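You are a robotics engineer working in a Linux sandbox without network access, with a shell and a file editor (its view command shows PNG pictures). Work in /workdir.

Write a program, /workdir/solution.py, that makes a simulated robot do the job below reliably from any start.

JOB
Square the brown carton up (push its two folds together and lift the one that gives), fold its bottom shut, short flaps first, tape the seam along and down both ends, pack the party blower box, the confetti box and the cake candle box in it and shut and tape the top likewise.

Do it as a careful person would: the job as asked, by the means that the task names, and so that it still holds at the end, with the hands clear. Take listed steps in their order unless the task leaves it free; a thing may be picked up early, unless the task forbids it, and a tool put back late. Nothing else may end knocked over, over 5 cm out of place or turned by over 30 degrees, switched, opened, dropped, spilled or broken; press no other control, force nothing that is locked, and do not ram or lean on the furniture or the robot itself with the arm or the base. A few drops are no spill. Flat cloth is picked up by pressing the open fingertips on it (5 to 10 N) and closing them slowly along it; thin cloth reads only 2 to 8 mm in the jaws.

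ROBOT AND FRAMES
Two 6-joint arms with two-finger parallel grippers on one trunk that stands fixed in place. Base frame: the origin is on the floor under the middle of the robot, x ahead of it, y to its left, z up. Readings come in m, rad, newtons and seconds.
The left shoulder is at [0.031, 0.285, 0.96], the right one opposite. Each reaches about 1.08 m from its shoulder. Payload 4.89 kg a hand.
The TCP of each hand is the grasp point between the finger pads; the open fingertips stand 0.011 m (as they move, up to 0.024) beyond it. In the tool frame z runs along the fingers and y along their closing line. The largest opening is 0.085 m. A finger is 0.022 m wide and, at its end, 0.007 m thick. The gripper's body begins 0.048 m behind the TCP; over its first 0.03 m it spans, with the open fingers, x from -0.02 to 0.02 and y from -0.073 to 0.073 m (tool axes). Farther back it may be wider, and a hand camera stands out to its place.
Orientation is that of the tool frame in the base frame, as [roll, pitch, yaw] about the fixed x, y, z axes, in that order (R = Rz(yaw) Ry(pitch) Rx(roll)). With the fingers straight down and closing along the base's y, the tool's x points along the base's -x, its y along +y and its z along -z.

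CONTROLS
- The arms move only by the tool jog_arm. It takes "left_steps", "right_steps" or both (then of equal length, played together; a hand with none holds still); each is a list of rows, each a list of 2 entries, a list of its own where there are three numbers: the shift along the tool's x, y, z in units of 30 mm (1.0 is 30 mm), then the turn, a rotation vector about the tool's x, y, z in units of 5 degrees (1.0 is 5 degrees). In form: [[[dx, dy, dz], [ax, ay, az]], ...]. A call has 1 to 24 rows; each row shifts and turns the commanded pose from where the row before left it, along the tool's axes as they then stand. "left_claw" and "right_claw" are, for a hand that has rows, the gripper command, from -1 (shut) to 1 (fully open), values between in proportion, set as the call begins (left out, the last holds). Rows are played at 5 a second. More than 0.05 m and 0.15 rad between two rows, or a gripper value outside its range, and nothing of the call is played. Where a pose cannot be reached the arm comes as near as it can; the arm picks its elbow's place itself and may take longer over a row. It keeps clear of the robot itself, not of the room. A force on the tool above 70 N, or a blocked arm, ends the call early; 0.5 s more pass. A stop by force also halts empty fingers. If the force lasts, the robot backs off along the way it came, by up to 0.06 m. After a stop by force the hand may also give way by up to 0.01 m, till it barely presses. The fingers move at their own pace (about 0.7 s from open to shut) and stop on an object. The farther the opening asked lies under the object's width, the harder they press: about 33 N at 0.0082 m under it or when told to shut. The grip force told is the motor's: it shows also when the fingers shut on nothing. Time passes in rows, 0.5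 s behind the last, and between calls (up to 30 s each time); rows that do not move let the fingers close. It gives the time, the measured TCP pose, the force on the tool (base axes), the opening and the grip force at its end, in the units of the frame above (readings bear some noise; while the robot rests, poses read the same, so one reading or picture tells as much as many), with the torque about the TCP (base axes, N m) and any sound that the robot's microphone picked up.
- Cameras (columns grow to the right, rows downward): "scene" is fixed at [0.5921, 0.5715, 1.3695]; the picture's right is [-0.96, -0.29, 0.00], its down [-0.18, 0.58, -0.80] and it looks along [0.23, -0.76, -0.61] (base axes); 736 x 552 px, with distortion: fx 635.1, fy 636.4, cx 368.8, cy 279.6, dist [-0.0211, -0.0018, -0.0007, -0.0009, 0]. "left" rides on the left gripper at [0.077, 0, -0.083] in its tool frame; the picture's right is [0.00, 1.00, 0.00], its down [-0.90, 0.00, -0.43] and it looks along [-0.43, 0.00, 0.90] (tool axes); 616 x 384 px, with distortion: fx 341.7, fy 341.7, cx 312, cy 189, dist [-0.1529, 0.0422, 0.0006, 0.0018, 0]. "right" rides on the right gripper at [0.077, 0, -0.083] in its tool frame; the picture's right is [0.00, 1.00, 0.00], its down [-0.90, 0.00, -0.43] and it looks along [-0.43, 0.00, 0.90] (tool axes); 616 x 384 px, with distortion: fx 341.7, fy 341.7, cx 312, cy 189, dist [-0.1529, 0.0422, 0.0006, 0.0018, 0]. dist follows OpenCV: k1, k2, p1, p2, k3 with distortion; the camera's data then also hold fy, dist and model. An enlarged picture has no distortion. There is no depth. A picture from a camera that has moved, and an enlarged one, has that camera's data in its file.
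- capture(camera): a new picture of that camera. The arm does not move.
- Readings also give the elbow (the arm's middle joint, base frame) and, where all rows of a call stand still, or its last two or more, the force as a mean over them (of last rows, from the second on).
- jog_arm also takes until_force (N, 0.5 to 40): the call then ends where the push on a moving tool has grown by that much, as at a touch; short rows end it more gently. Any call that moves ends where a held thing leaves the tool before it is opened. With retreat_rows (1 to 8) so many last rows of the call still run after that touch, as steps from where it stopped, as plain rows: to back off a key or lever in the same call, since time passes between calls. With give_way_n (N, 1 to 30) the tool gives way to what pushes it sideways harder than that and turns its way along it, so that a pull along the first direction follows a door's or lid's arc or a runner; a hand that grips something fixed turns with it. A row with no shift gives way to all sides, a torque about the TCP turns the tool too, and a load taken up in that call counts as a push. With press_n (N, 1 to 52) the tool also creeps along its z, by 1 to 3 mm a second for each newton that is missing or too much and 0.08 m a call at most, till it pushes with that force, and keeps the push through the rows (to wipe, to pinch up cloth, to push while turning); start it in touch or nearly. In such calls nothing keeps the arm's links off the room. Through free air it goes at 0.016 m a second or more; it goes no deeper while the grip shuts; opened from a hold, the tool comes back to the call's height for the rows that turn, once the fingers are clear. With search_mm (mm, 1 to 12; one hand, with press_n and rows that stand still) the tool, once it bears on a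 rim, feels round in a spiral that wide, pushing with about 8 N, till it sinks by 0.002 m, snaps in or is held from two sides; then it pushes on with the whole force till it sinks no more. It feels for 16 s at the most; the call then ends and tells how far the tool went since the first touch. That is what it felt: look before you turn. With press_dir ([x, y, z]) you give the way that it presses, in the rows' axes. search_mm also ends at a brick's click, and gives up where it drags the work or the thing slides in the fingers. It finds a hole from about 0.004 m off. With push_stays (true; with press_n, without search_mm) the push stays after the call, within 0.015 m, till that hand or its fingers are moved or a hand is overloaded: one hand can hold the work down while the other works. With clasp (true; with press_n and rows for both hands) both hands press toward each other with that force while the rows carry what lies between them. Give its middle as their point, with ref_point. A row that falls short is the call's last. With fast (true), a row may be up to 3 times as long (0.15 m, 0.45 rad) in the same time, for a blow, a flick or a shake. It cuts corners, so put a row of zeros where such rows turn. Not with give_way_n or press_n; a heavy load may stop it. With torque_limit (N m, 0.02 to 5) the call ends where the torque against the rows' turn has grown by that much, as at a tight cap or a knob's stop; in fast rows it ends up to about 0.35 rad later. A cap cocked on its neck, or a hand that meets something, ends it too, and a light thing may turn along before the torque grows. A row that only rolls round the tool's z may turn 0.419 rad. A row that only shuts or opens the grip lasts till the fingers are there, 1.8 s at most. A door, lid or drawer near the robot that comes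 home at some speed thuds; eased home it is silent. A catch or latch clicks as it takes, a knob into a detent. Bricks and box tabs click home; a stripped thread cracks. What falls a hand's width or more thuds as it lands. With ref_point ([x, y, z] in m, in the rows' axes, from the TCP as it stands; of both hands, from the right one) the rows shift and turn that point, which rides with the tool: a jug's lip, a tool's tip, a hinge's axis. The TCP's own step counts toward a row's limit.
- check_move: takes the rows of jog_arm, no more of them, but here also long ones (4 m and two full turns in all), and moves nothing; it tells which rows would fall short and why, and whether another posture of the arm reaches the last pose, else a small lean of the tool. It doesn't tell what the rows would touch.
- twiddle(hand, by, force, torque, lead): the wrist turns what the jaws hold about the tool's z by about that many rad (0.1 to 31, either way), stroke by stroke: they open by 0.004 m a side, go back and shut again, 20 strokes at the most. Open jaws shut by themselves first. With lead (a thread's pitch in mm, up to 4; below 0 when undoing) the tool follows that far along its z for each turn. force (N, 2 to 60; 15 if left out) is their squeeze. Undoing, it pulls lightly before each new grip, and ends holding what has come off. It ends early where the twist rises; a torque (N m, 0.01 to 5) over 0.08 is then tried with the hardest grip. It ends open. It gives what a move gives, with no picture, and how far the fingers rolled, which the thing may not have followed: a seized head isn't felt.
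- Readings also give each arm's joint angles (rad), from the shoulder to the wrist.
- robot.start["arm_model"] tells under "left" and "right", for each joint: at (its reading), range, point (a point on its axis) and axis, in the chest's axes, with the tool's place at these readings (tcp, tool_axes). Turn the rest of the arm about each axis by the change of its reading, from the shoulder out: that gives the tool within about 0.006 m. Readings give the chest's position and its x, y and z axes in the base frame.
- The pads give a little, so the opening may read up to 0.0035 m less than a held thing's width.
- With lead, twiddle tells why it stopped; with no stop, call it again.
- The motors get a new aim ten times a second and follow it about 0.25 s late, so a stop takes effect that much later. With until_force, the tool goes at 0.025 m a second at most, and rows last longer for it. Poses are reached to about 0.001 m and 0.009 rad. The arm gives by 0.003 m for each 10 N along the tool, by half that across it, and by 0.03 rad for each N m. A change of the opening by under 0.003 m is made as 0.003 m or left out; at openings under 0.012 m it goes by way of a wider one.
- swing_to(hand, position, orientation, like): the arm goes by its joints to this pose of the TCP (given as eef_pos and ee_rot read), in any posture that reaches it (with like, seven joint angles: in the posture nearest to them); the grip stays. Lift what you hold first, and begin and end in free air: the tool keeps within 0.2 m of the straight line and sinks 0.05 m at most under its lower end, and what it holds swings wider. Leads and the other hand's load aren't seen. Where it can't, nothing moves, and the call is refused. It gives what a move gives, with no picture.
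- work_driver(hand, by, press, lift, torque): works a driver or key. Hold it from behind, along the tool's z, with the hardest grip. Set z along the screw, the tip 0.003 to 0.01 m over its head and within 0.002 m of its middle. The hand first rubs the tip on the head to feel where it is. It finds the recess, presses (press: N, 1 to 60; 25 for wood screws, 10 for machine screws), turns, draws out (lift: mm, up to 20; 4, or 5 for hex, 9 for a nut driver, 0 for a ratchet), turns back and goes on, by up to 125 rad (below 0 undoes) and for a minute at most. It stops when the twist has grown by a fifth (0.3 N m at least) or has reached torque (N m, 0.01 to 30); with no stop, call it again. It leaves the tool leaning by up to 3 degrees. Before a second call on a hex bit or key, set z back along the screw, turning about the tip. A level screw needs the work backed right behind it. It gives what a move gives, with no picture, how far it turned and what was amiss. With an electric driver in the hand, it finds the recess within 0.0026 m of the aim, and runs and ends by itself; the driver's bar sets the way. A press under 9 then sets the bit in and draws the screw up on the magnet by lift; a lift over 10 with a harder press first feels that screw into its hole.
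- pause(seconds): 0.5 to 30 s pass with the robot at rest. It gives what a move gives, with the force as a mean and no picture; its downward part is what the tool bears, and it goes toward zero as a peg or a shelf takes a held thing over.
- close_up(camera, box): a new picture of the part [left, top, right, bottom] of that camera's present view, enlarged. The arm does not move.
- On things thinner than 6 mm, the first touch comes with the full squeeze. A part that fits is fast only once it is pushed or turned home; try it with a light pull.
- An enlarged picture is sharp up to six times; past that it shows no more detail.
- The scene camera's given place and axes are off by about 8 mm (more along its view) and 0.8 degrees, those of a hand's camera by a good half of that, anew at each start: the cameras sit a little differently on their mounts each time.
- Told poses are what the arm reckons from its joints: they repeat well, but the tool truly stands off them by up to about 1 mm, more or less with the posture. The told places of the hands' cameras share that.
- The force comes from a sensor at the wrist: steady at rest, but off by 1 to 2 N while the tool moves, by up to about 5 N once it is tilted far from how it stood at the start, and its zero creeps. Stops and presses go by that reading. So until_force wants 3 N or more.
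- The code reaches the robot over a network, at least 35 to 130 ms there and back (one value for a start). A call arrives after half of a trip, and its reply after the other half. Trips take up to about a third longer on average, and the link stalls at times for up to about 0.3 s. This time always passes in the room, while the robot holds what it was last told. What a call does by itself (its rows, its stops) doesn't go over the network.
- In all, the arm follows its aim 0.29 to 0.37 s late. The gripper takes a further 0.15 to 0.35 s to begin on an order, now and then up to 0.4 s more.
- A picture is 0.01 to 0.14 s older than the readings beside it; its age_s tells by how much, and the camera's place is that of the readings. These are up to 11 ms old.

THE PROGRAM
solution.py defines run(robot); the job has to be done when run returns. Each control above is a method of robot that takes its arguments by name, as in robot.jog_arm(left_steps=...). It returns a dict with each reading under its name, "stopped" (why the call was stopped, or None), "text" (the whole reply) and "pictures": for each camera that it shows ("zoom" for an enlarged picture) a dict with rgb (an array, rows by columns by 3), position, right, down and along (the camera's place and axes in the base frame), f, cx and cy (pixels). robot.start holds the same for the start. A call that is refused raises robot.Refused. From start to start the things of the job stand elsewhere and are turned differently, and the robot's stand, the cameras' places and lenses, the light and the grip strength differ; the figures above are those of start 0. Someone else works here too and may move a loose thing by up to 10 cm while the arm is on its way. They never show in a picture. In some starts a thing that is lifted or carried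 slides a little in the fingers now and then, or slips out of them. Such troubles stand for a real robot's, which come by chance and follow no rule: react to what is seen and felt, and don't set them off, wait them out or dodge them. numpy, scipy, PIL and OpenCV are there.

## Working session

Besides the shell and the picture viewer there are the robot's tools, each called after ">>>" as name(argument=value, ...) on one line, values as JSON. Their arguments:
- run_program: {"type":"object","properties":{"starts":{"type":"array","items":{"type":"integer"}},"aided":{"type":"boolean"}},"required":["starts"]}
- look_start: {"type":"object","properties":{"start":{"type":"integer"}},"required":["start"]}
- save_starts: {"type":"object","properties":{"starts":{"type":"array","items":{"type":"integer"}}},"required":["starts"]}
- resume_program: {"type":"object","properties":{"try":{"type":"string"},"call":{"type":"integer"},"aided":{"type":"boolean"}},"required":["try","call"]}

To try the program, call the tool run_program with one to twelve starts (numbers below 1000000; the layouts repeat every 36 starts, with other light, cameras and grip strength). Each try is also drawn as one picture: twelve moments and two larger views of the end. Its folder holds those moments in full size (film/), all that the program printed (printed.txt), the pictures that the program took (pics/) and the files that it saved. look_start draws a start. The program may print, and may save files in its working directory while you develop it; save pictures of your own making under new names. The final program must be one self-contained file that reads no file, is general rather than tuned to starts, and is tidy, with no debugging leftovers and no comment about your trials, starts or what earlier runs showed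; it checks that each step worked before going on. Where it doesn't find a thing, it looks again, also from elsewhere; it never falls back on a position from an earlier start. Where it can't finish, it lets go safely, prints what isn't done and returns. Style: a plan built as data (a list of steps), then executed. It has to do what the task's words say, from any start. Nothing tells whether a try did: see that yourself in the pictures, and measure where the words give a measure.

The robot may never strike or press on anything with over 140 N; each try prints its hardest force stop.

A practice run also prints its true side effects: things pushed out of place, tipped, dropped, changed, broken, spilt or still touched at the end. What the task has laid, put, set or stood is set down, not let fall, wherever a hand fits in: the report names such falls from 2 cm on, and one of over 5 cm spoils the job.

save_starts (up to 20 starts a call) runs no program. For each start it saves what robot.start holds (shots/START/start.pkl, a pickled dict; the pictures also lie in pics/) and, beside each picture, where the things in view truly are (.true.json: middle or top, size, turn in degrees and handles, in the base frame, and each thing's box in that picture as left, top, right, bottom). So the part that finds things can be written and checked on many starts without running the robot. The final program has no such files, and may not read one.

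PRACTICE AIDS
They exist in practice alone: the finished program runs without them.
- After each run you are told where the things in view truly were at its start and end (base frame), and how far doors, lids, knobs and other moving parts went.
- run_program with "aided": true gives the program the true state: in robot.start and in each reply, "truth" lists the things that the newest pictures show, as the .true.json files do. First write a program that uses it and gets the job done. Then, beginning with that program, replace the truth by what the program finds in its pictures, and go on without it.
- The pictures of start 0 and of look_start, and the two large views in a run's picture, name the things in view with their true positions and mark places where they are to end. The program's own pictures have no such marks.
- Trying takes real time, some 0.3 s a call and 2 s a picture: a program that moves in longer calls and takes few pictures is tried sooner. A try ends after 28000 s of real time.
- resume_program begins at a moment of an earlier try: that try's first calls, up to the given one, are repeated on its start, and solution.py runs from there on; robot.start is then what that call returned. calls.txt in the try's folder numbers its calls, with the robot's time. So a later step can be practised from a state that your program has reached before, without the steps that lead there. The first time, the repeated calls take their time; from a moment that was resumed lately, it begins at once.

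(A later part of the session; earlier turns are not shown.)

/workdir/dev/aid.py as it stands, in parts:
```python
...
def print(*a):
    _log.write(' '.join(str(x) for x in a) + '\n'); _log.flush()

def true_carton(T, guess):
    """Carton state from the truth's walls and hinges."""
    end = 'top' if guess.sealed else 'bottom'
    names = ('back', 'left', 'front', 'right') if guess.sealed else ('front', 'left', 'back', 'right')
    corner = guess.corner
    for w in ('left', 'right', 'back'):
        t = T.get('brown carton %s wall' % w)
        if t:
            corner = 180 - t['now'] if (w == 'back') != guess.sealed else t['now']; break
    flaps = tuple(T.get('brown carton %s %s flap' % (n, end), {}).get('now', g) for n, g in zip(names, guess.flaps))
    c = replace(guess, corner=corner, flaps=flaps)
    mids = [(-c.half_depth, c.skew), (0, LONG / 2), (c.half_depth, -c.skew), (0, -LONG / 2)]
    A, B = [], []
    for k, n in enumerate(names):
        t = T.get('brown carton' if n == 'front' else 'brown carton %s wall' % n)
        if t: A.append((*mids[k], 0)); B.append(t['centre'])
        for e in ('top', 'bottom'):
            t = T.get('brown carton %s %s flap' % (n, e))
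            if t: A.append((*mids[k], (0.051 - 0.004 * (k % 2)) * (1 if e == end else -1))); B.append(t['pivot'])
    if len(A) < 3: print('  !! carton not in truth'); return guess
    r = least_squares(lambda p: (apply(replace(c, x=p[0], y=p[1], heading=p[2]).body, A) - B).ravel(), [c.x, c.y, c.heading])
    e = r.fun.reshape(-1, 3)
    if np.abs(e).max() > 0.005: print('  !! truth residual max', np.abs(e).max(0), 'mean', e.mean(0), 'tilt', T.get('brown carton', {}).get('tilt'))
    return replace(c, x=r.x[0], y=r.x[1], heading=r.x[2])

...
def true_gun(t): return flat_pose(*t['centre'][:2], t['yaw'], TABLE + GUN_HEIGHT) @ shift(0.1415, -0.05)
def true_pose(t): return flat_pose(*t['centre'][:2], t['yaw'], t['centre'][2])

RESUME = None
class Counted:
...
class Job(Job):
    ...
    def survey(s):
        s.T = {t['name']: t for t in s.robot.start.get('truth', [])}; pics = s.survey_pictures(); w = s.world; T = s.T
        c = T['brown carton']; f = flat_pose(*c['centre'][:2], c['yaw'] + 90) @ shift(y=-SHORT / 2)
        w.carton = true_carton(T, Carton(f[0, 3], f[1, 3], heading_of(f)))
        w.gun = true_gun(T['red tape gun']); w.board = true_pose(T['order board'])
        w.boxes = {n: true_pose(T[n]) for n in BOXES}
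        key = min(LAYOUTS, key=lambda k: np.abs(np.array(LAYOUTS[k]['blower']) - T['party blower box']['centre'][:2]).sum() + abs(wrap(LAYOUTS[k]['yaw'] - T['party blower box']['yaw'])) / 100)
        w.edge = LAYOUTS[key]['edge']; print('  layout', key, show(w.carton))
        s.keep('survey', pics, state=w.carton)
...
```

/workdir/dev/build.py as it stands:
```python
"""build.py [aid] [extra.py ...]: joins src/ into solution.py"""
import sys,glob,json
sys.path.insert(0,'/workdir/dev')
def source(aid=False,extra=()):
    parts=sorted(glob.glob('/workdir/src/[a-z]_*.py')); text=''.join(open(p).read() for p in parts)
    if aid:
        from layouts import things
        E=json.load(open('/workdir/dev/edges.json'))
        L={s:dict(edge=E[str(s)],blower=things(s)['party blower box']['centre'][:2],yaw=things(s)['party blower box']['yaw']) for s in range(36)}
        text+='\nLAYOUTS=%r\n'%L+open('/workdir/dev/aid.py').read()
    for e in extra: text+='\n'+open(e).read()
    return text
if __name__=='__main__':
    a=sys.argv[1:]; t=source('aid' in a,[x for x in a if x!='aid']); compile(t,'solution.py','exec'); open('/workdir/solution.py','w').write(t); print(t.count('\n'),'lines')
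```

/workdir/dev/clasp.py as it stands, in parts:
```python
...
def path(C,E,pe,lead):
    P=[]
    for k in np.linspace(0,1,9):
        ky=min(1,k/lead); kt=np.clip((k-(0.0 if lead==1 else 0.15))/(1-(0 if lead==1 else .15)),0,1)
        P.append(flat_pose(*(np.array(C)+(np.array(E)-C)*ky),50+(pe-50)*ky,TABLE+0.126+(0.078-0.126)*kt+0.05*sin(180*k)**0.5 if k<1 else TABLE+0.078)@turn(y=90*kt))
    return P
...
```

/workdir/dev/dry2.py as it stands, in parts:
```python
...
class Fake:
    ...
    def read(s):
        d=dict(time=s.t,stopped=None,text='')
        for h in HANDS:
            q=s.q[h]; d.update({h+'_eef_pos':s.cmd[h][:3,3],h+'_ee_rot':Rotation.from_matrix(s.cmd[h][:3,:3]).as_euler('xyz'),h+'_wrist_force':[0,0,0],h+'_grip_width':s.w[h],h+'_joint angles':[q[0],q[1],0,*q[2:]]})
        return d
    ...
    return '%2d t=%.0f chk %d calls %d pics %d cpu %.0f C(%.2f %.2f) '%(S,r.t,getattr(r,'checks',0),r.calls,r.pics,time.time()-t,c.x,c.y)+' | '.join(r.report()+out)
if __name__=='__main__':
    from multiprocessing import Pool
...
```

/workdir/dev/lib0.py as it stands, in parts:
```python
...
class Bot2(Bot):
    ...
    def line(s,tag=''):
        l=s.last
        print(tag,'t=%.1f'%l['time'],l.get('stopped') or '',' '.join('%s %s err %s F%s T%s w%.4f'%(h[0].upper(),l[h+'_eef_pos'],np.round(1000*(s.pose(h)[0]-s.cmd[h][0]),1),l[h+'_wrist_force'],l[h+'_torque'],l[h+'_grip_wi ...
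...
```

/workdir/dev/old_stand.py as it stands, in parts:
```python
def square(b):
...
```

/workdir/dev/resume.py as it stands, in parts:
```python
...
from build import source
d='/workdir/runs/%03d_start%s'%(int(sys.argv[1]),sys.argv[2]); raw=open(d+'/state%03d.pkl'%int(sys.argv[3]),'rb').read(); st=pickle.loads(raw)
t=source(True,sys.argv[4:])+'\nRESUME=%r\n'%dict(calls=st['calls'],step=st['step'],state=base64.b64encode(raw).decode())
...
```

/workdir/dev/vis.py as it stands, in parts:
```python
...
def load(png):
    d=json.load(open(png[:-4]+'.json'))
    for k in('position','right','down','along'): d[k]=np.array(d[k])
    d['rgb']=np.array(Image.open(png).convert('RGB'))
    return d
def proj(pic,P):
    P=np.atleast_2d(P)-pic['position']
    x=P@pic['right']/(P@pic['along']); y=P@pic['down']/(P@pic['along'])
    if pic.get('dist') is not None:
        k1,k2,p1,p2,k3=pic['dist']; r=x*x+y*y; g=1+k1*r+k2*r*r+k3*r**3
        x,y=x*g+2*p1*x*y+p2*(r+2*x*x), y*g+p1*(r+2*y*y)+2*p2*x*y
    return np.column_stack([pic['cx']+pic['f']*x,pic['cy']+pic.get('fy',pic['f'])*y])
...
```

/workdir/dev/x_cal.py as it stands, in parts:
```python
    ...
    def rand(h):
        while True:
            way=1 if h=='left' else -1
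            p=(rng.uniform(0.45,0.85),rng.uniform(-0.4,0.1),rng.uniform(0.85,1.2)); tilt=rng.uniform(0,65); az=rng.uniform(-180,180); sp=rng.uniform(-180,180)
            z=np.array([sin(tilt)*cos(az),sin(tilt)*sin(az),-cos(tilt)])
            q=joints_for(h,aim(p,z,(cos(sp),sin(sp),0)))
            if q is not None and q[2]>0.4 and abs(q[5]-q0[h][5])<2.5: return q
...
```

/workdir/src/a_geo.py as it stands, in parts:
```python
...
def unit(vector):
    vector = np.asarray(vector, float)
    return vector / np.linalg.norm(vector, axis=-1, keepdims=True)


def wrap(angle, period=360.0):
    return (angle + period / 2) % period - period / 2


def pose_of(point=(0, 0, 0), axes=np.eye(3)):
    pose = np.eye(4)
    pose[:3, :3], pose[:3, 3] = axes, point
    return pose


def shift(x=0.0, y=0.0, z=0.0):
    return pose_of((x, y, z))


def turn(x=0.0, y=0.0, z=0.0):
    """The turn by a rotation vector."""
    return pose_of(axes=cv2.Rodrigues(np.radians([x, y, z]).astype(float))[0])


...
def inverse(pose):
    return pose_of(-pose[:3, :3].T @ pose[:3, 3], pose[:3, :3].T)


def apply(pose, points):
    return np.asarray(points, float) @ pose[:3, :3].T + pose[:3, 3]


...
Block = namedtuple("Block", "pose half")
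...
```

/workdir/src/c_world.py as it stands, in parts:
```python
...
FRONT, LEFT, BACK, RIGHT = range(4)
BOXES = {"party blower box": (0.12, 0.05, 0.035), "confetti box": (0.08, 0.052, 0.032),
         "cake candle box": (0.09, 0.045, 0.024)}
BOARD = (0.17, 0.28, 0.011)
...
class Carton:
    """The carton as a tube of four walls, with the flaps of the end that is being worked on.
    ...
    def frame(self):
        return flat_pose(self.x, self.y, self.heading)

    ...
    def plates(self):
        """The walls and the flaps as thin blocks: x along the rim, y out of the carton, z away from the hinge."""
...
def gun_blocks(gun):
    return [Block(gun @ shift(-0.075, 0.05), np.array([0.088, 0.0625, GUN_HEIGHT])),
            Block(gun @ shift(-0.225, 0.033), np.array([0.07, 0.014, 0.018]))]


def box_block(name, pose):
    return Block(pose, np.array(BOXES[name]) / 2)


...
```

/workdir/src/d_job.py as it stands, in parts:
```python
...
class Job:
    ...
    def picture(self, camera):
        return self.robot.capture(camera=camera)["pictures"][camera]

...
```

View /workdir/v/a.png

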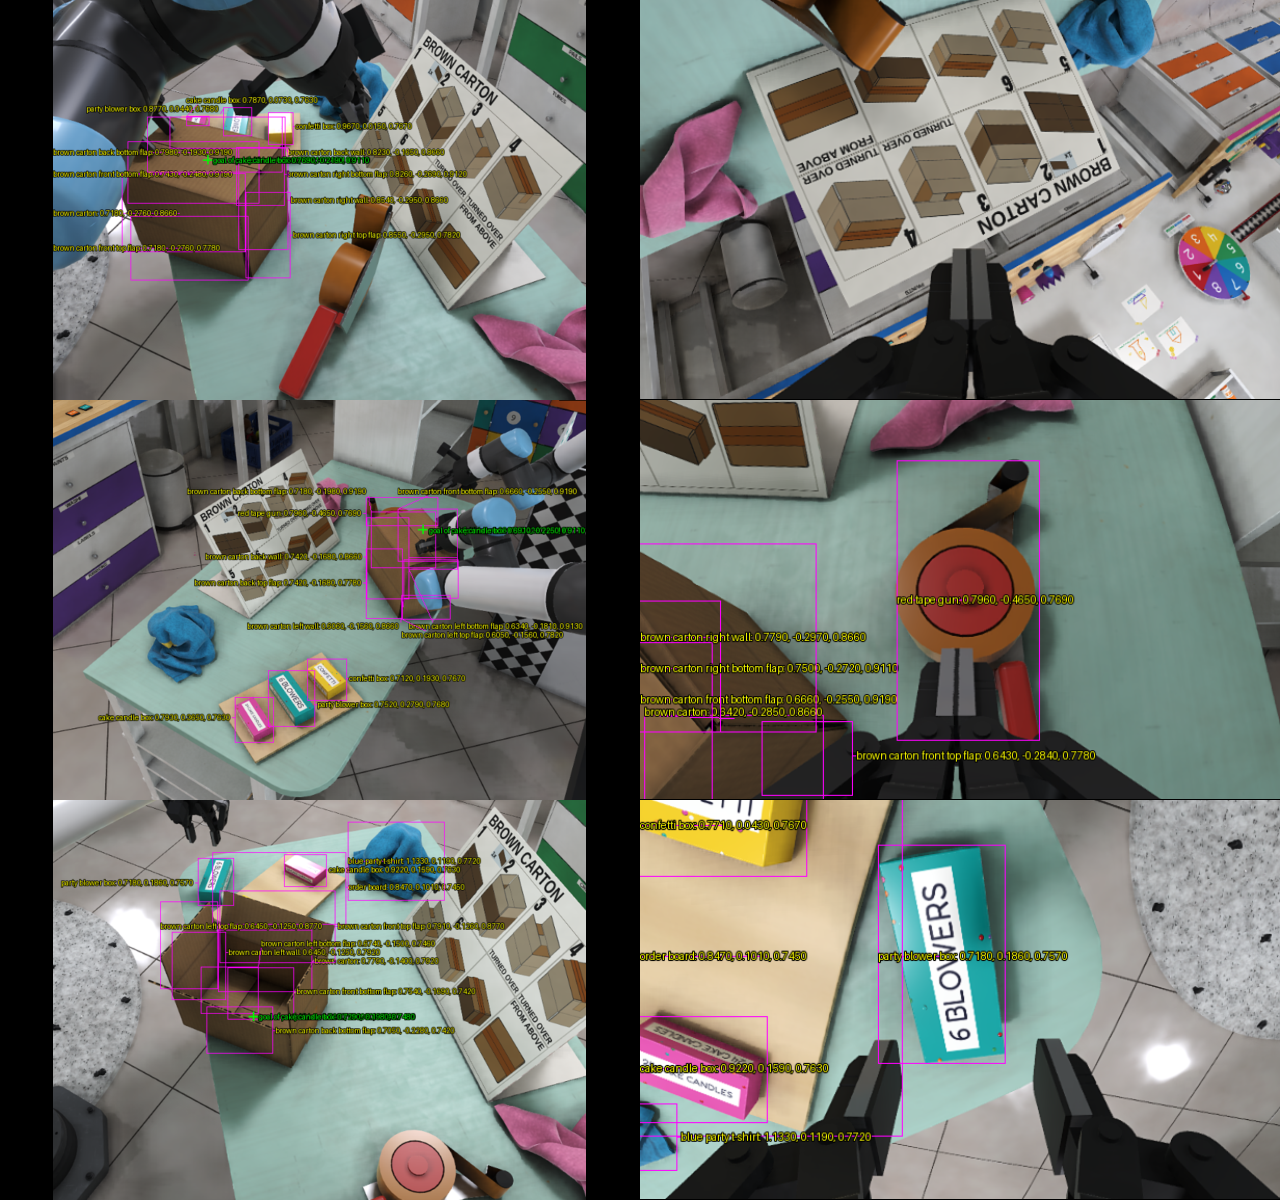

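View /workdir/v/b.png

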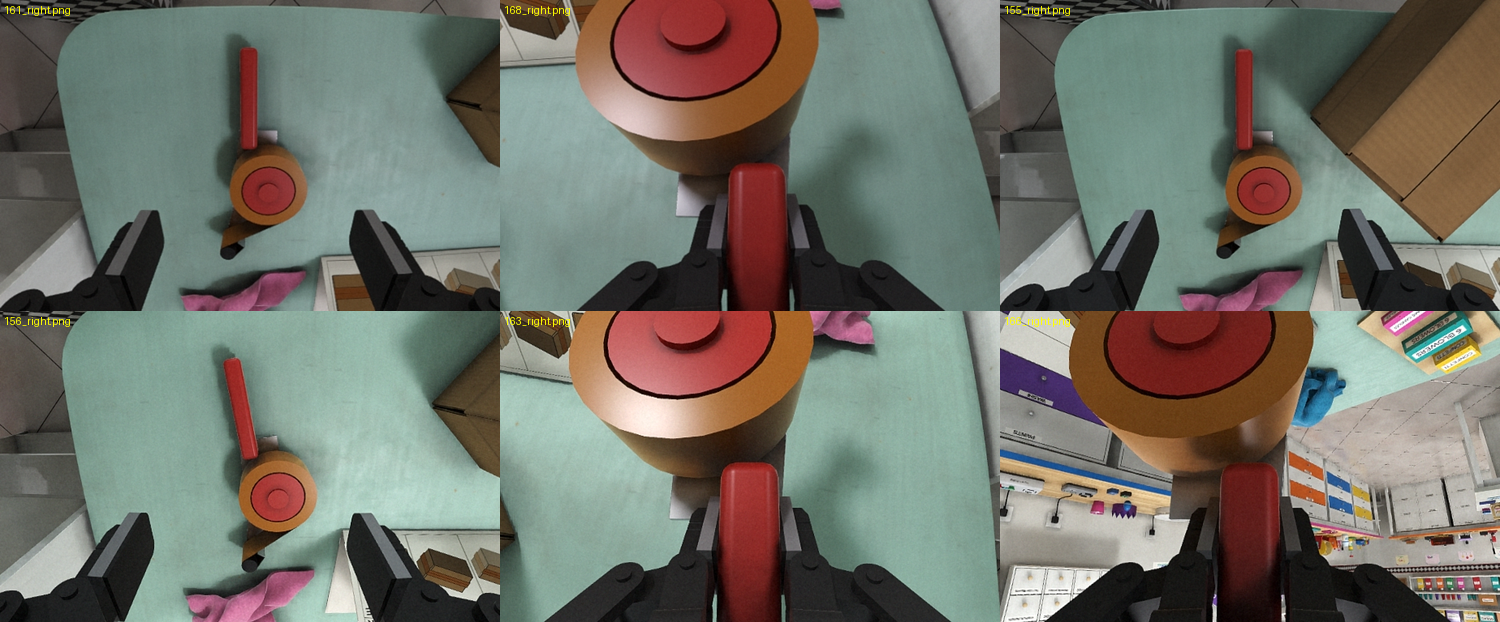

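```bash
cd /workdir; cat > dev/data.py <<'E'
"""loading of saved looks"""
import sys,glob,pickle,os,json,time
sys.path.insert(0,'/workdir/dev')
from build import source
exec(compile(source(),'solution','exec'))
A=open('/workdir/dev/aid.py').read(); exec(A[A.index('def true_carton'):A.index('RESUME = None')])
np.set_printoptions(precision=3,suppress=True,linewidth=200)
def looks(run,kind=None):
    for f in sorted(glob.glob(run+'/look*.pkl')):
        d=pickle.load(open(f,'rb'))
        if kind and d['kind'] not in kind: continue
        d['pics']=[dict(p,rgb=cv2.imdecode(p['rgb'],1)) for p in d['pics']]; d['file']=f[len('/workdir/runs/'):]
        for k in('state','guess'):
            if isinstance(d.get(k),dict): d[k]=Carton(**d[k])
        yield d
RUNS=sorted(glob.glob('/workdir/runs/050_*')+['/workdir/runs/049_start15','/workdir/runs/049_start9','/workdir/runs/044_start4','/workdir/runs/044_start34','/workdir/runs/044_start29','/workdir/runs/044_start7'])
def save(path,ims,cols,w=400):
    ims=[cv2.resize(i,(w,int(w*i.shape[0]/i.shape[1])),interpolation=cv2.INTER_AREA) for i in ims]; ims+=[ims[0]*0]*(-len(ims)%cols)
    cv2.imwrite(path,np.vstack([np.hstack(ims[i:i+cols]) for i in range(0,len(ims),cols)])[...,::-1])
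E
cat > /tmp/c1.py <<'E'
import sys; sys.path.insert(0,'/workdir/dev')
from data import *
from vis import proj
def hull(p,b,k=0.8):
    C=apply(b.pose,np.array(list(product((-1,1),repeat=3)))*b.half*k); q=proj(p,C); m=np.zeros((384,616),np.uint8)
    if ((C-p['position'])@p['along']).min()>0.05 and np.abs(q).max()<900: cv2.fillConvexPoly(m,cv2.convexHull(q.astype(np.int32)),1)
    m[240:]=0
    return m>0
S={}
for r in RUNS:
    for d in looks(r):
        T=d['truth']
        for p in d['pics']:
            for k in('position','right','down','along'): p[k]=np.array(p[k])
            im=cv2.GaussianBlur(p['rgb'].astype('f4'),(0,0),0.8); L=np.log(im+4); u=L[...,0]-L[...,1]; v=L[...,2]-L[...,1]; l=L[...,1]
            t=(u<-0.08)&(u>-0.5)&(np.abs(v)<0.2)&(l>4.2)
            if t.sum()<3000: continue
            u0,v0,l0=np.median(u[t]),np.median(v[t]),np.percentile(l[t],75); S.setdefault('ref',[]).append([[u0,v0,l0]])
            F=np.dstack([u-u0,v-v0,l-l0])
            add=lambda n,m: S.setdefault(n,[]).append(F[m][::7]) if m.sum() else 0
            add('table',t)
            if d['kind']=='carton' and 'pack' not in d['step'] and 'top' not in d['step'][5:]:
                add('carton',cv2.erode(np.any([hull(p,b,1) for b in d['state'].plates()],0).astype('u1'),np.ones((21,21)))>0)
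            if d['kind']=='survey':
                for n in BOXES: add(n,hull(p,box_block(n,true_pose(T[n]))))
                b=hull(p,Block(true_pose(T['order board']),np.array(BOARD)/2),0.9)
                for n in BOXES: b&=~hull(p,box_block(n,true_pose(T[n])),1.5)
                add('board',b)
            if d['kind']=='gun':
                g=true_gun(T['red tape gun']) if 'red tape gun' in T else d.get('guess')
                if g is not None: add('gun',hull(p,Block(g@shift(-0.1035,0.059,0.02),np.array([.035,.035,.005])),1)|hull(p,gun_blocks(g)[1],0.6))
            add('all',np.random.rand(384,616)<0.05)
print('ref',np.percentile(np.vstack(S.pop('ref')),[1,10,50,90,99],axis=0).T)
ims=[]
for n,x in S.items():
    x=np.vstack(x)
    for a,b,rg in((0,1,((-1.5,2.0),(-2.0,1.5))),(0,2,((-1.5,2.0),(-3,0.5)))):
        H=np.histogram2d(x[:,b],x[:,a],(280,280),rg[::-1])[0]; H=(255*np.log1p(H)/np.log1p(H.max())).astype('u1')[::-1]; H=cv2.applyColorMap(H,cv2.COLORMAP_TURBO)[...,::-1].copy()
        for k in range(0,280,40): cv2.line(H,(k,0),(k,280),(90,90,90)); cv2.line(H,(0,k),(280,k),(90,90,90))
        cv2.putText(H,n+(' v' if b==1 else ' l'),(3,12),0,0.45,(255,255,255)); ims.append(H)
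save('/workdir/v/a.png',ims,4,380)
E
export OMP_NUM_THREADS=1 OPENBLAS_NUM_THREADS=1; time python3 /tmp/c1.py
```

```text
ref [[-0.225 -0.204 -0.184 -0.166 -0.151]
 [-0.079 -0.072 -0.052 -0.028  0.01 ]
 [ 5.008  5.096  5.243  5.36   5.43 ]]
real	0m8.844s
user	0m7.346s
sys	0m1.105s
```

View /workdir/v/a.png

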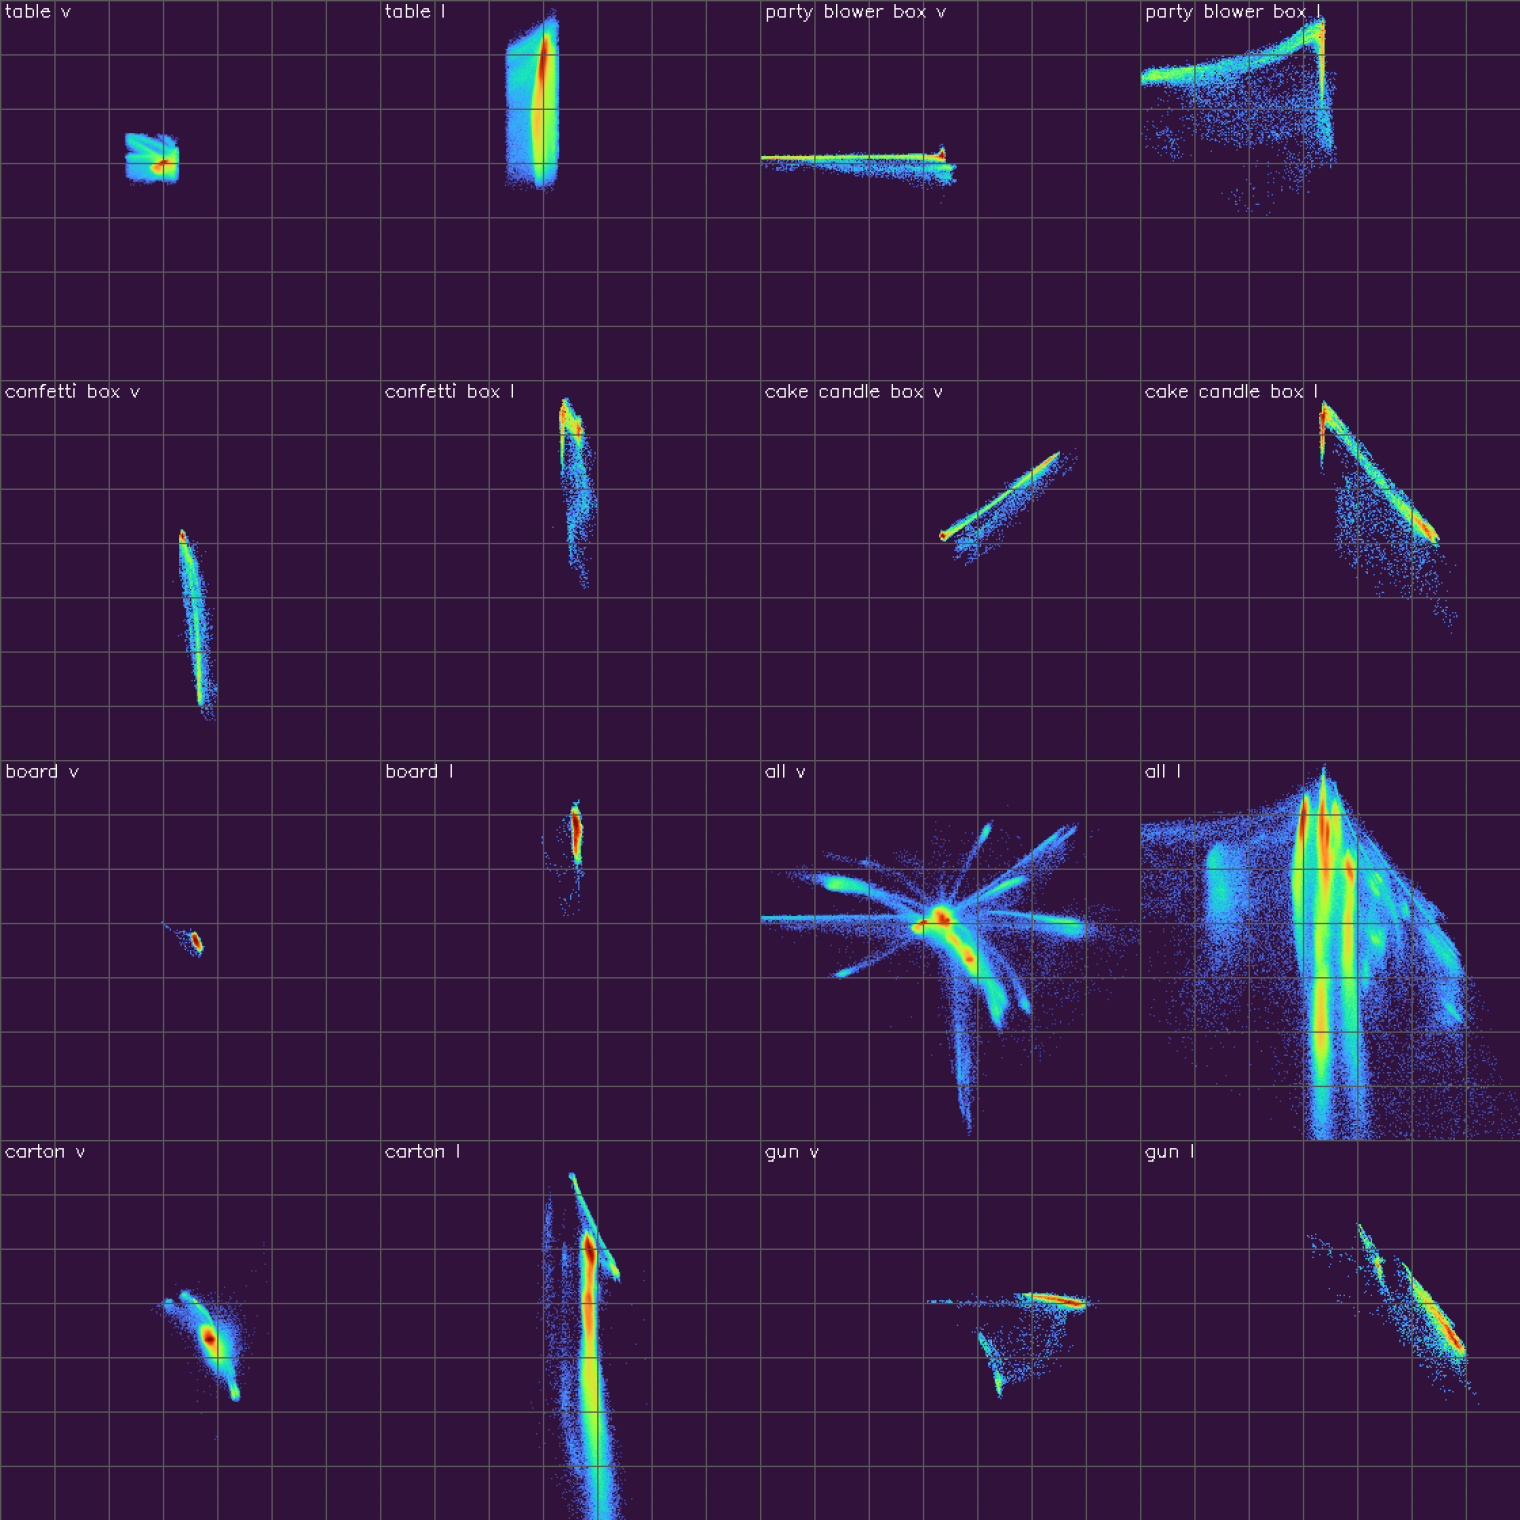

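```bash
cd /workdir; git init -q 2>/dev/null; cp -r src /tmp/src_050; mv src/f_main.py src/g_main.py; mv src/e_steps.py src/f_steps.py; mv src/d_job.py src/e_job.py; rm -rf .git
cat > src/d_vision.py <<'E'


# ---------------------------------------------------------------- seeing

CORNERS = np.array(list(product((-1.0, 1.0), repeat=3)))
HUES = {"party blower box": 181, "confetti box": -83, "cake candle box": 36}


def ramp(value, low, high):
    return np.clip((value - low) / (high - low), 0, 1)


def corners_of(block):
    return apply(block.pose, CORNERS * block.half)


def sample(image, pixels):
    """An image's values at (column, row) places, given as an array of rows by columns by 2."""
    return cv2.remap(image, pixels.astype(np.float32), None, cv2.INTER_LINEAR)


class Mount:
    """How far a hand camera sits off its told place (m, degrees), and how well that is known."""

    def __init__(self):
        self.error = np.zeros(6)
        self.weight = np.diag(1 / np.array([0.004] * 3 + [0.45] * 3))


class View:
    """A picture without its distortion. Its colours are told by hue, strength and light, with the table as the gauge."""

    def __init__(self, picture, mount):
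        self.mount = mount
        self.told = pose_of(picture["position"], np.column_stack([picture[axis] for axis in ("right", "down", "along")]))
        lens = np.array([[picture["f"], 0, picture["cx"]], [0, picture.get("fy", picture["f"]), picture["cy"]], [0, 0, 1]])
        self.focal, self.centre = 0.92 * picture["f"], lens[:2, 2]
        wider = np.array([[self.focal, 0, self.centre[0]], [0, self.focal, self.centre[1]], [0, 0, 1]])
        layers = np.dstack([picture["rgb"], np.ones(picture["rgb"].shape[:2])]).astype(np.float32)
        layers = cv2.undistort(layers, lens, np.array(picture.get("dist", np.zeros(5)), float), None, wider)
        self.rgb = cv2.GaussianBlur(layers[..., :3], (0, 0), 0.7)
        red, green, blue = np.log(self.rgb + 4).transpose(2, 0, 1)
        u, v = red - green, blue - green
        mint = (u < -0.08) & (u > -0.4) & (np.abs(v) < 0.2) & (green > 4.3)
        gauge = (np.median(u[mint]), np.median(v[mint]), np.percentile(green[mint], 75)) if mint.mean() > 0.03 else (-0.19, -0.05, 5.2)
        u, v = u - gauge[0] - 0.19, v - gauge[1] - 0.05
        self.hue, self.strength, self.light = np.degrees(np.arctan2(v, u)), np.hypot(u, v), green - gauge[2]
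        black = ramp(self.light, -1.0, -1.3) * ramp(self.strength, 0.25, 0.15)
        self.telling = cv2.erode(np.float32(layers[..., 3] > 0.99), np.ones((5, 5))) * (1 - black)

    def pose(self, error=None):
        error = self.mount.error if error is None else error
        return self.told @ shift(*error[:3]) @ turn(*error[3:])

    def pixels(self, points, error=None):
        local = apply(inverse(self.pose(error)), points)
        return local[..., :2] / np.maximum(local[..., 2:], 0.01) * self.focal + self.centre

    def on_level(self, pixels, height):
        """Where the rays through these pixels meet that height."""
        pose = self.pose()
        rays = np.insert((np.asarray(pixels) - self.centre) / self.focal, 2, 1, axis=-1) @ pose[:3, :3].T
        return pose[:3, 3] + rays * (height - pose[2, 3]) / np.minimum(rays[..., 2:], -1e-3)

    def cover(self, solids):
        """The mask of the picture that these convex solids, each given by its corners, would fill."""
        mask = np.zeros(self.hue.shape, np.uint8)
        pixels = np.clip(self.pixels(np.vstack(solids)) * 8, -30000, 30000).astype(np.int32)
        for part in np.split(pixels, np.cumsum([len(solid) for solid in solids])[:-1]):
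            cv2.fillConvexPoly(mask, cv2.convexHull(part), 1, shift=3)
        return mask

    def tinted(self, hue, width, weak, strong):
        return ramp(np.abs(wrap(self.hue - hue)), 1.4 * width, width) * ramp(self.strength, weak, strong)

    def colour(self, name):
        """How much each pixel has the colour of that thing, from 0 to 1."""
        if name == "table":
            return self.tinted(-162, 22, 0.08, 0.13) * ramp(self.strength, 0.5, 0.38)
        if name == "board":
            return self.tinted(-62, 18, 0.12, 0.17) * ramp(self.strength, 0.42, 0.34) * ramp(self.light, -0.7, -0.5)
        if name == "carton":
            return self.tinted(-55, 22, 0.2, 0.3) * (1 - ramp(self.strength, 0.42, 0.33) * ramp(self.light, -0.5, -0.35))
        if name == "tape":
            return self.tinted(-58, 16, 0.58, 0.72)
        if name == "gun":
            return np.maximum(self.colour("tape"), self.tinted(-4, 14, 0.3, 0.5))
        return self.tinted(HUES[name], 11, *((0.15, 0.25) if name == "cake candle box" else (0.4, 0.55)))

    def evidence(self, name):
        """For each pixel, 1 where it speaks for that thing, -1 against it, and 0 where it is black or might be a label."""
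        own = self.colour(name)
        if name in BOXES:
            against = np.maximum.reduce([self.colour(other) for other in ("table", "board", "carton", *BOXES) if other != name])
        elif name == "board":
            against = 1 - np.maximum.reduce([self.colour(box) for box in BOXES])
        else:
            against = 1.0
        return np.float32((own - (1 - own) * against) * self.telling)


def blobs(views, name, height, most=3):
    """Where the largest patches of a thing's colour lie, taken to be at that height."""
    places = []
    for view in views:
        mask = cv2.morphologyEx(np.uint8(view.colour(name) * view.telling > 0.5), cv2.MORPH_CLOSE, np.ones((9, 9)))
        _, _, stats, centres = cv2.connectedComponentsWithStats(mask)
        largest = [k for k in 1 + np.argsort(-stats[1:, cv2.CC_STAT_AREA])[:most] if stats[k, cv2.CC_STAT_AREA] > 60]
        places += [view.on_level(centres[k], height)[:2] for k in largest]
    return places


Fit = namedtuple("Fit", "values score match")


def fit_shape(views, name, solids, starts, steps, tries=3):
    """Climbs from the best starts to the values for which solids(values) cover the most evidence for the thing."""
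    maps = [view.evidence(name) for view in views]

    def tally(values, images):
        shape = solids(values)
        masks = [view.cover(shape) for view in views]
        return sum(cv2.mean(image, mask)[0] * cv2.countNonZero(mask) for image, mask in zip(images, masks))

    def climb(values):
        best, scale = tally(values, maps), 1.0
        while scale > 0.04:
            before = best
            for step in np.vstack([np.diag(steps), -np.diag(steps)]) * scale:
                while (score := tally(values + step, maps)) > best:
                    values, best = values + step, score
            scale *= 0.5 if best == before else 1.0
        return Fit(values, best, best / max(200.0, tally(values, [np.abs(image) for image in maps])))
    starts = sorted(np.array(starts, float), key=lambda values: -tally(values, maps))
    return max((climb(values) for values in starts[:tries]), key=lambda fit: fit.score)


def steepness(view, pixels, normals, reach):
    """Along lines through the pixels, in half pixels: their places, and how fast the colour changes there."""
    lines = pixels[:, None] + np.arange(-reach, reach + 0.1, 0.5)[:, None] * normals[:, None]
    return lines, np.linalg.norm(sample(view.rgb, lines + 0.7 * normals[:, None]) - sample(view.rgb, lines - 0.7 * normals[:, None]), axis=2)


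def outline_marks(view, plates, reach):
    """Points on the carton's outline as (plate, place in it), with their normals and where the picture has that edge."""
    marks, pixels, normals = [], [], []
    for index, plate in enumerate(plates):
        seen = view.pixels(corners_of(plate))
        hull = cv2.convexHull(np.float32(seen), returnPoints=False).ravel()
        for a, b in zip(hull, np.roll(hull, -1)):
            side = seen[b] - seen[a]
            for share in np.arange(4, np.hypot(*side) - 4, 4) / np.hypot(*side):
                marks.append((index, *(CORNERS[a] + share * (CORNERS[b] - CORNERS[a])) * plate.half))
                normals.append(unit((side[1], -side[0])))
    marks, normals = np.array(marks), np.array(normals)
    lines, steep = steepness(view, view.pixels(marked_points(plates, marks)), normals, reach)
    brown, beside = np.float32(view.colour("carton")), 2.5 * normals[:, None]
    step = sample(brown, lines - beside) - sample(brown, lines + beside)
    rows, best = np.arange(len(marks)), np.argmax(steep * ramp(step, 0.3, 0.7), axis=1)
    around = np.clip(best[:, None] + np.arange(-2, 3), 0, steep.shape[1] - 1)
    pull = steep[rows[:, None], around] - steep[rows[:, None], around].min(axis=1, keepdims=True) + 1e-6
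    edges = np.einsum("nk,nkd->nd", pull / pull.sum(axis=1, keepdims=True), lines[rows[:, None], around])
    outside = lines[:, [steep.shape[1] // 2]] + beside
    bare = sample(view.cover([corners_of(plate) for plate in plates]), outside)[:, 0] == 0
    told = sample(np.float32(view.telling), outside + beside)[:, 0] > 0.8
    good = bare & told & (step[rows, best] > 0.6)
    return marks[good], normals[good], edges[good], np.sum(bare & told)


def marked_points(plates, marks):
    poses = np.array([plate.pose for plate in plates])[marks[:, 0].astype(int)]
    return np.einsum("nij,nj->ni", poses[:, :3, :3], marks[:, 1:]) + poses[:, :3, 3]


def fit_outline(views, carton):
    """Fits the carton's outline, and with it the camera's mount. Returns the carton and the share of its outline found."""
    mount = views[0].mount
    first = np.array([carton.x, carton.y, carton.heading, carton.corner, *carton.flaps])
    slack = np.array([0.02, 0.02, 5, 5 if carton.corner > 10 else 0.1, 2, 2, 2, 2])

    def shaped(values):
        return replace(carton, x=values[0], y=values[1], heading=values[2], corner=values[3], flaps=tuple(values[4:8]))

    def misses(values):
        plates = shaped(values).plates()
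        return np.concatenate([np.sum((view.pixels(marked_points(plates, marks), values[8:]) - edges) * normals, axis=1)
                               for view, (marks, normals, edges, _) in zip(views, found)])

    def residuals(values):
        miss = misses(values)
        soft = np.sign(miss) * np.sqrt(np.log1p((miss / 0.8) ** 2)) * 0.5
        return np.concatenate([soft, (values[:8] - first) / slack, mount.weight @ (values[8:] - known)])
    known, values = mount.error, np.concatenate([first, mount.error])
    for reach in (9, 5, 3):
        found = [outline_marks(view, shaped(values).plates(), reach) for view in views]
        result = least_squares(residuals, values, x_scale=np.concatenate([slack, [0.004] * 3, [0.45] * 3]), ftol=1e-4)
        values, mount.error = result.x, result.x[8:]
    share = np.sum(np.abs(misses(values)) < 1.5) / max(100, sum(marks[3] for marks in found))
    if share < 0.6:
        mount.error = known
    else:
        spread = np.linalg.inv(result.jac.T @ result.jac)[8:, 8:]
        mount.weight = np.linalg.cholesky(np.linalg.inv(spread)).T
    return shaped(values), share


def hidden(view, points, blocks):
    """Which points lie behind one of the blocks."""
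    behind = np.zeros(len(points), bool)
    for block in blocks:
        eye, way = apply(inverse(block.pose), view.pose()[:3, 3]), (points - view.pose()[:3, 3]) @ block.pose[:3, :3] + 1e-9
        a, b = (-block.half - eye) / way, (block.half - eye) / way
        enter = np.minimum(a, b).max(axis=1)
        behind |= (enter < np.maximum(a, b).min(axis=1)) & (enter < 0.99)
    return behind


def fit_flaps(views, carton):
    """Tries each flap at all folds, for the one where its free edge shows and the card's colour is covered best."""
    maps = [view.evidence("carton") for view in views]

    def folded(wall, fold):
        return replace(carton, flaps=carton.flaps[:wall] + (fold,) + carton.flaps[wall + 1:])

    def score(wall, fold):
        plates = folded(wall, fold).plates()
        solids, flap = [corners_of(plate) for plate in plates], plates.pop(3 * wall + 1)
        edge = apply(flap.pose, np.linspace((-0.9, 0, 1), (0.9, 0, 1), 24) * flap.half)
        total = -0.04 * abs(fold - carton.flaps[wall])
        for view, image in zip(views, maps):
            pixels = view.pixels(edge)
            normals = np.tile(unit((pixels[-1] - pixels[0])[::-1] * (1, -1)), (len(edge), 1))
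            lines, steep = steepness(view, pixels, normals, 2)
            contrast = (steep / (sample(view.rgb, lines).mean(axis=2) + 15)).max(axis=1)
            total += np.sum(np.clip(contrast / 0.15 - 1, -1, 1)[~hidden(view, edge, plates)]) + np.sum(image * view.cover(solids)) / 60
        return total
    for wall, folds in ((FRONT, range(-60, 92, 3)), (BACK, range(-60, 92, 3)), (LEFT, range(-21, 130, 3)), (RIGHT, range(-21, 130, 3))):
        carton = folded(wall, max([carton.flaps[wall], *map(float, folds)], key=lambda fold: score(wall, fold)))
    return carton


def find_carton(views, guess, starts=()):
    """The carton near the guess or one of these (x, y, heading), and the share of its outline that shows there."""
    def shaped(values):
        return replace(guess, x=values[0], y=values[1], heading=values[2], corner=float(np.clip(values[3], 2, 178)))
    starts = [(guess.x + x, guess.y + y, guess.heading) for x, y in product((0, -0.06, 0.06), repeat=2)] + list(starts)
    fit = fit_shape(views, "carton", lambda values: [corners_of(plate) for plate in shaped(values).plates()],
                    [(*start, guess.corner) for start in starts], (0.012, 0.012, 5, 6), tries=2)
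    carton = shaped(fit.values)
    if not carton.lying:
        carton = fit_flaps(views, fit_outline(views, carton)[0] if False else carton)
    return fit_outline(views, carton)
E
cat > /tmp/v1.py <<'E'
import sys; sys.path.insert(0,'/workdir/dev')
from data import *
from multiprocessing import Pool
def err(c,t): 
    e=1000*apply(inverse(t.frame),c.frame[:3,3])[:2]; return np.r_[e,c.heading-t.heading,c.corner-t.corner,np.subtract(c.flaps,t.flaps)]
def draw(v,c):
    im=np.clip(v.rgb,0,255).astype('u1').copy()
    for p in c.plates(): cv2.polylines(im,[cv2.convexHull((v.pixels(corners_of(p))*8).astype('i4'))],True,(255,255,0),1,cv2.LINE_AA,3)
    return im
def one(r):
    m=Mount(); out=[]; bad=[]
    for d in looks(r,('survey','carton')):
        t=d['state']; t0=time.time(); V=[View(p,m) for p in d['pics'] if p['camera']=='right']
        if d['kind']=='survey': c,s=find_carton(V,Carton(0.8,-0.22,0),[(x,y,h) for x,y in blobs(V,'carton',0.75) for h in (-30,0,30)])
        else: c,s=find_carton(V,d['guess'])
        e=err(c,t); out.append((d['file'],d['step'][:14],e,s,m.error*[1000,1000,1000,1,1,1],time.time()-t0))
        if np.abs(e[:2]).max()>3 or abs(e[2])>1.2 or abs(e[3])>2.5 or np.abs(e[4:]).max()>8 or s<0.6: bad+=[draw(v,c) for v in V[:2]]
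    return out,bad
if __name__=='__main__':
    R=[r for r in RUNS if any(a in r for a in sys.argv[2:])] if sys.argv[2:] else RUNS; E=[]; B=[]
    np.set_printoptions(precision=1)
    for out,bad in Pool(2).imap(one,R):
        B+=bad
        for f,st,e,s,m,t in out:
            E.append(e)
            if sys.argv[1]=='all' or np.abs(e[:2]).max()>3 or abs(e[2])>1.2 or abs(e[3])>2.5 or np.abs(e[4:]).max()>8 or s<0.6: print(f[4:-4],st,e,'%.2f'%s,m,'%.1fs'%t)
    print(len(E),'mean',np.mean(E,0),'rms',np.sqrt(np.mean(np.square(E),0)),'max',np.abs(E).max(0))
    if B: save('/workdir/v/a.png',B[:12],3,520)
E
export OMP_NUM_THREADS=1 OPENBLAS_NUM_THREADS=1; time python3 /tmp/v1.py all start71 start106
```

```text
start106/look01 find the thing [-0.8  1.9  0.   0.2 -0.9  0.4 -0.7  0.6] 0.81 [-3.1 -4.6 -2.2 -1.   0.2 -0.1] 0.7s
start106/look02 lay the flat c [-0.5  1.1  0.1  0.  -1.8  1.1 -0.1 -0.2] 0.76 [-3.6 -4.8 -2.6 -1.1  0.2 -0.1] 0.3s
start106/look03 square the car [-0.8 -1.2  0.1 -0.7 -0.5  0.5  2.3 -0.3] 0.80 [-3.8 -4.  -2.7 -1.   0.2 -0.1] 0.3s
start106/look05 stand it up, b [-0.2 -0.5 -0.2  1.  -0.4  2.7  3.6 -0.9] 0.86 [-3.6 -3.6 -2.9 -0.9  0.2 -0.1] 0.9s
start106/look06 make it stay s [-0.6  0.1 -0.2  0.1 -2.7  1.1  2.7 -0.1] 0.83 [-3.2 -2.9 -3.  -0.9  0.2 -0.1] 0.8s
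start106/look07 fold the botto [-1.2 -0.4 -0.4  0.4 -1.5 -0.5  2.5  1.9] 0.85 [-2.6 -2.5 -3.3 -0.8  0.1 -0.1] 0.8s
start106/look08 fold the botto [-1.8 -0.3 -0.4  0.2 -1.7  5.3  0.3  6.1] 0.74 [-2.8 -1.2 -3.8 -0.7  0.1 -0.1] 0.9s
start106/look09 tape the botto [-1.2 -0.3 -0.2  0.  -2.2 -0.9  1.  -3. ] 0.90 [-2.9 -0.7 -4.1 -0.7  0.1 -0.1] 0.8s
start106/look14 tape the botto [ -1.5  -0.2  -0.4   0.3  -2.1  35.3 -47.8  36.6] 0.77 [-2.7 -0.5 -4.2 -0.6  0.1 -0.1] 0.8s
start106/look15 tip the carton [-1.  -1.3 -0.2  0.5 -1.3 -0.2  0.1  0.4] 0.95 [-2.8 -0.4 -4.2 -0.6  0.1 -0.1] 0.3s
start106/look17 stand it on it [-2.5 -1.7 -0.2 -0.1  1.8 -0.8  1.6  2. ] 0.84 [-2.8 -0.3 -4.2 -0.6  0.1 -0.1] 0.8s
start106/look18 spread the lon [-2.  -1.1 -0.1  0.4  0.4 -0.5  3.3  1.6] 0.82 [-2.7 -0.3 -4.2 -0.7  0.1 -0.1] 0.8s
start106/look23 pack the party [-0.9 -1.4 -0.   0.6 -0.4 -0.8  4.6  2.1] 0.69 [-2.7 -0.2 -4.2 -0.7  0.1 -0.1] 0.8s
start106/look28 pack the confe [-1.8 -1.  -0.2  0.5  0.2 -0.4  3.3  1.6] 0.82 [-2.7 -0.2 -4.1 -0.7  0.1 -0.1] 0.8s
start106/look31 pack the cake  [-1.2 -1.3 -0.1  0.6 -0.3 -0.5  4.3  1.7] 0.71 [-2.7 -0.1 -4.1 -0.7  0.1 -0.1] 0.8s
start106/look32 fold the top's [-1.2 -0.9 -0.3  0.7 -0.3  5.9  4.3  3.1] 0.73 [-2.6 -0.1 -4.1 -0.7  0.1 -0.1] 0.8s
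start106/look33 fold the top's [-2.8 -1.5 -0.4  0.7 -0.   5.4 -0.6 -2. ] 0.80 [-2.6  0.1 -4.1 -0.7  0.1 -0.1] 0.8s
start106/look34 tape the top [-1.7 -1.4 -0.1  0.1  2.  -0.1 -0.2  0.2] 0.89 [-2.7  0.2 -4.2 -0.6  0.1 -0.1] 0.8s
start106/look39 tape the top [  -2.2   -0.8   -0.1    0.4 -109.9  -41.8  -49.8  -65.6] 0.66 [-2.8  0.3 -4.2 -0.6  0.1 -0.1] 0.9s
start71/look01 find the thing [-0.1 -0.1  0.   0.1 -1.5 -0.5 -0.9 -0.4] 0.81 [ 5.1 -0.5  2.2  0.1 -0.4 -0. ] 0.7s
start71/look02 lay the flat c [-0.4  2.2  0.   0.1 -3.3  1.4  0.5 -0.2] 0.80 [ 4.7 -1.4  1.9  0.  -0.4 -0. ] 0.4s
start71/look03 square the car [-0.6  1.  -0.2  0.1 -1.6  0.2  2.5 -0.5] 0.73 [ 4.4 -0.4  2.1  0.1 -0.3 -0. ] 0.3s
start71/look05 stand it up, b [ 0.3  1.2 -0.3  0.6 -0.9  0.6  1.3 -0.1] 0.87 [ 4.1 -0.4  2.   0.1 -0.3  0. ] 0.9s
start71/look06 make it stay s [ 0.3  1.  -0.2 -0.2 -1.5 -0.3  1.4  0.3] 0.86 [ 4.   0.1  2.   0.2 -0.3  0. ] 0.8s
start71/look07 fold the botto [ 0.5  0.7 -0.2 -0.1 -1.  -1.   1.5  2.4] 0.85 [ 3.9  0.2  1.9  0.2 -0.3  0. ] 0.8s
start71/look08 fold the botto [-0.6  1.2 -0.  -0.2  2.8  2.8  0.1  0.2] 0.79 [ 3.8  1.   1.7  0.2 -0.3  0.1] 0.9s
start71/look09 tape the botto [ 0.7  0.5 -0.2 -0.1 -1.9 -0.7  0.5 -2.9] 0.89 [ 3.7  1.3  1.6  0.3 -0.3  0.1] 0.8s
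start71/look14 tape the botto [  0.2   0.7  -0.1  -0.1  -2.1 -39.7 -45.8  33.6] 0.73 [ 3.7  1.5  1.6  0.3 -0.3  0.1] 0.9s
start71/look15 tip the carton [ 0.4 -0.1 -0.2  0.6 -4.4 -0.6 -0.3  0.1] 0.90 [ 3.6  1.5  1.7  0.3 -0.3  0.1] 0.4s
start71/look17 stand it on it [-0.5 -0.7 -0.1 -0.4  1.3 -0.9  1.4  1.6] 0.83 [ 3.5  1.5  1.7  0.3 -0.3  0.1] 0.8s
start71/look18 spread the lon [-0.6 -0.9 -0.3  0.3  0.5 -1.4  2.2  1.9] 0.79 [ 3.4  1.4  1.7  0.3 -0.3  0.1] 0.8s
start71/look21 pack the party [ 0.5 -0.8 -0.2  0.5 -0.4 -1.4  4.   1.9] 0.68 [ 3.3  1.5  1.7  0.3 -0.2  0.1] 0.8s
start71/look24 pack the confe [ 0.1 -0.8 -0.2  0.6 -0.3 -1.1  4.1  1.9] 0.70 [ 3.2  1.5  1.7  0.3 -0.2  0.1] 0.8s
start71/look27 pack the cake  [ 0.8 -0.8 -0.1  0.6 -0.5 -1.   4.3  1.8] 0.75 [ 3.2  1.6  1.7  0.3 -0.2  0.1] 0.9s
start71/look28 fold the top's [ 3.  -0.  -0.3  0.6 -2.3  4.9  6.8  4.6] 0.77 [ 3.1  1.6  1.7  0.3 -0.2  0.1] 0.8s
start71/look29 fold the top's [-0.7  0.1 -0.1 -0.   4.2  2.9 -0.3  0.1] 0.79 [ 3.1  1.8  1.7  0.3 -0.2  0.1] 0.8s
start71/look30 tape the top [-0.2  0.  -0.2  0.   1.3 -0.  -0.4  0.2] 0.86 [ 3.   2.   1.7  0.3 -0.2  0.1] 0.9s
start71/look35 tape the top [  -0.2    0.3   -0.4   -0.  -110.3  -42.4  -49.9  -64.5] 0.65 [ 3.   2.1  1.7  0.3 -0.2  0.1] 1.0s
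38 mean [-0.6 -0.2 -0.2  0.2 -6.4 -1.8 -3.5 -0.9] rms [ 1.2  1.   0.2  0.4 25.3 13.1 15.9 17.1] max [  3.    2.2   0.4   1.  110.3  42.4  49.9  65.6]
real	0m15.378s
user	0m29.033s
sys	0m0.192s
```

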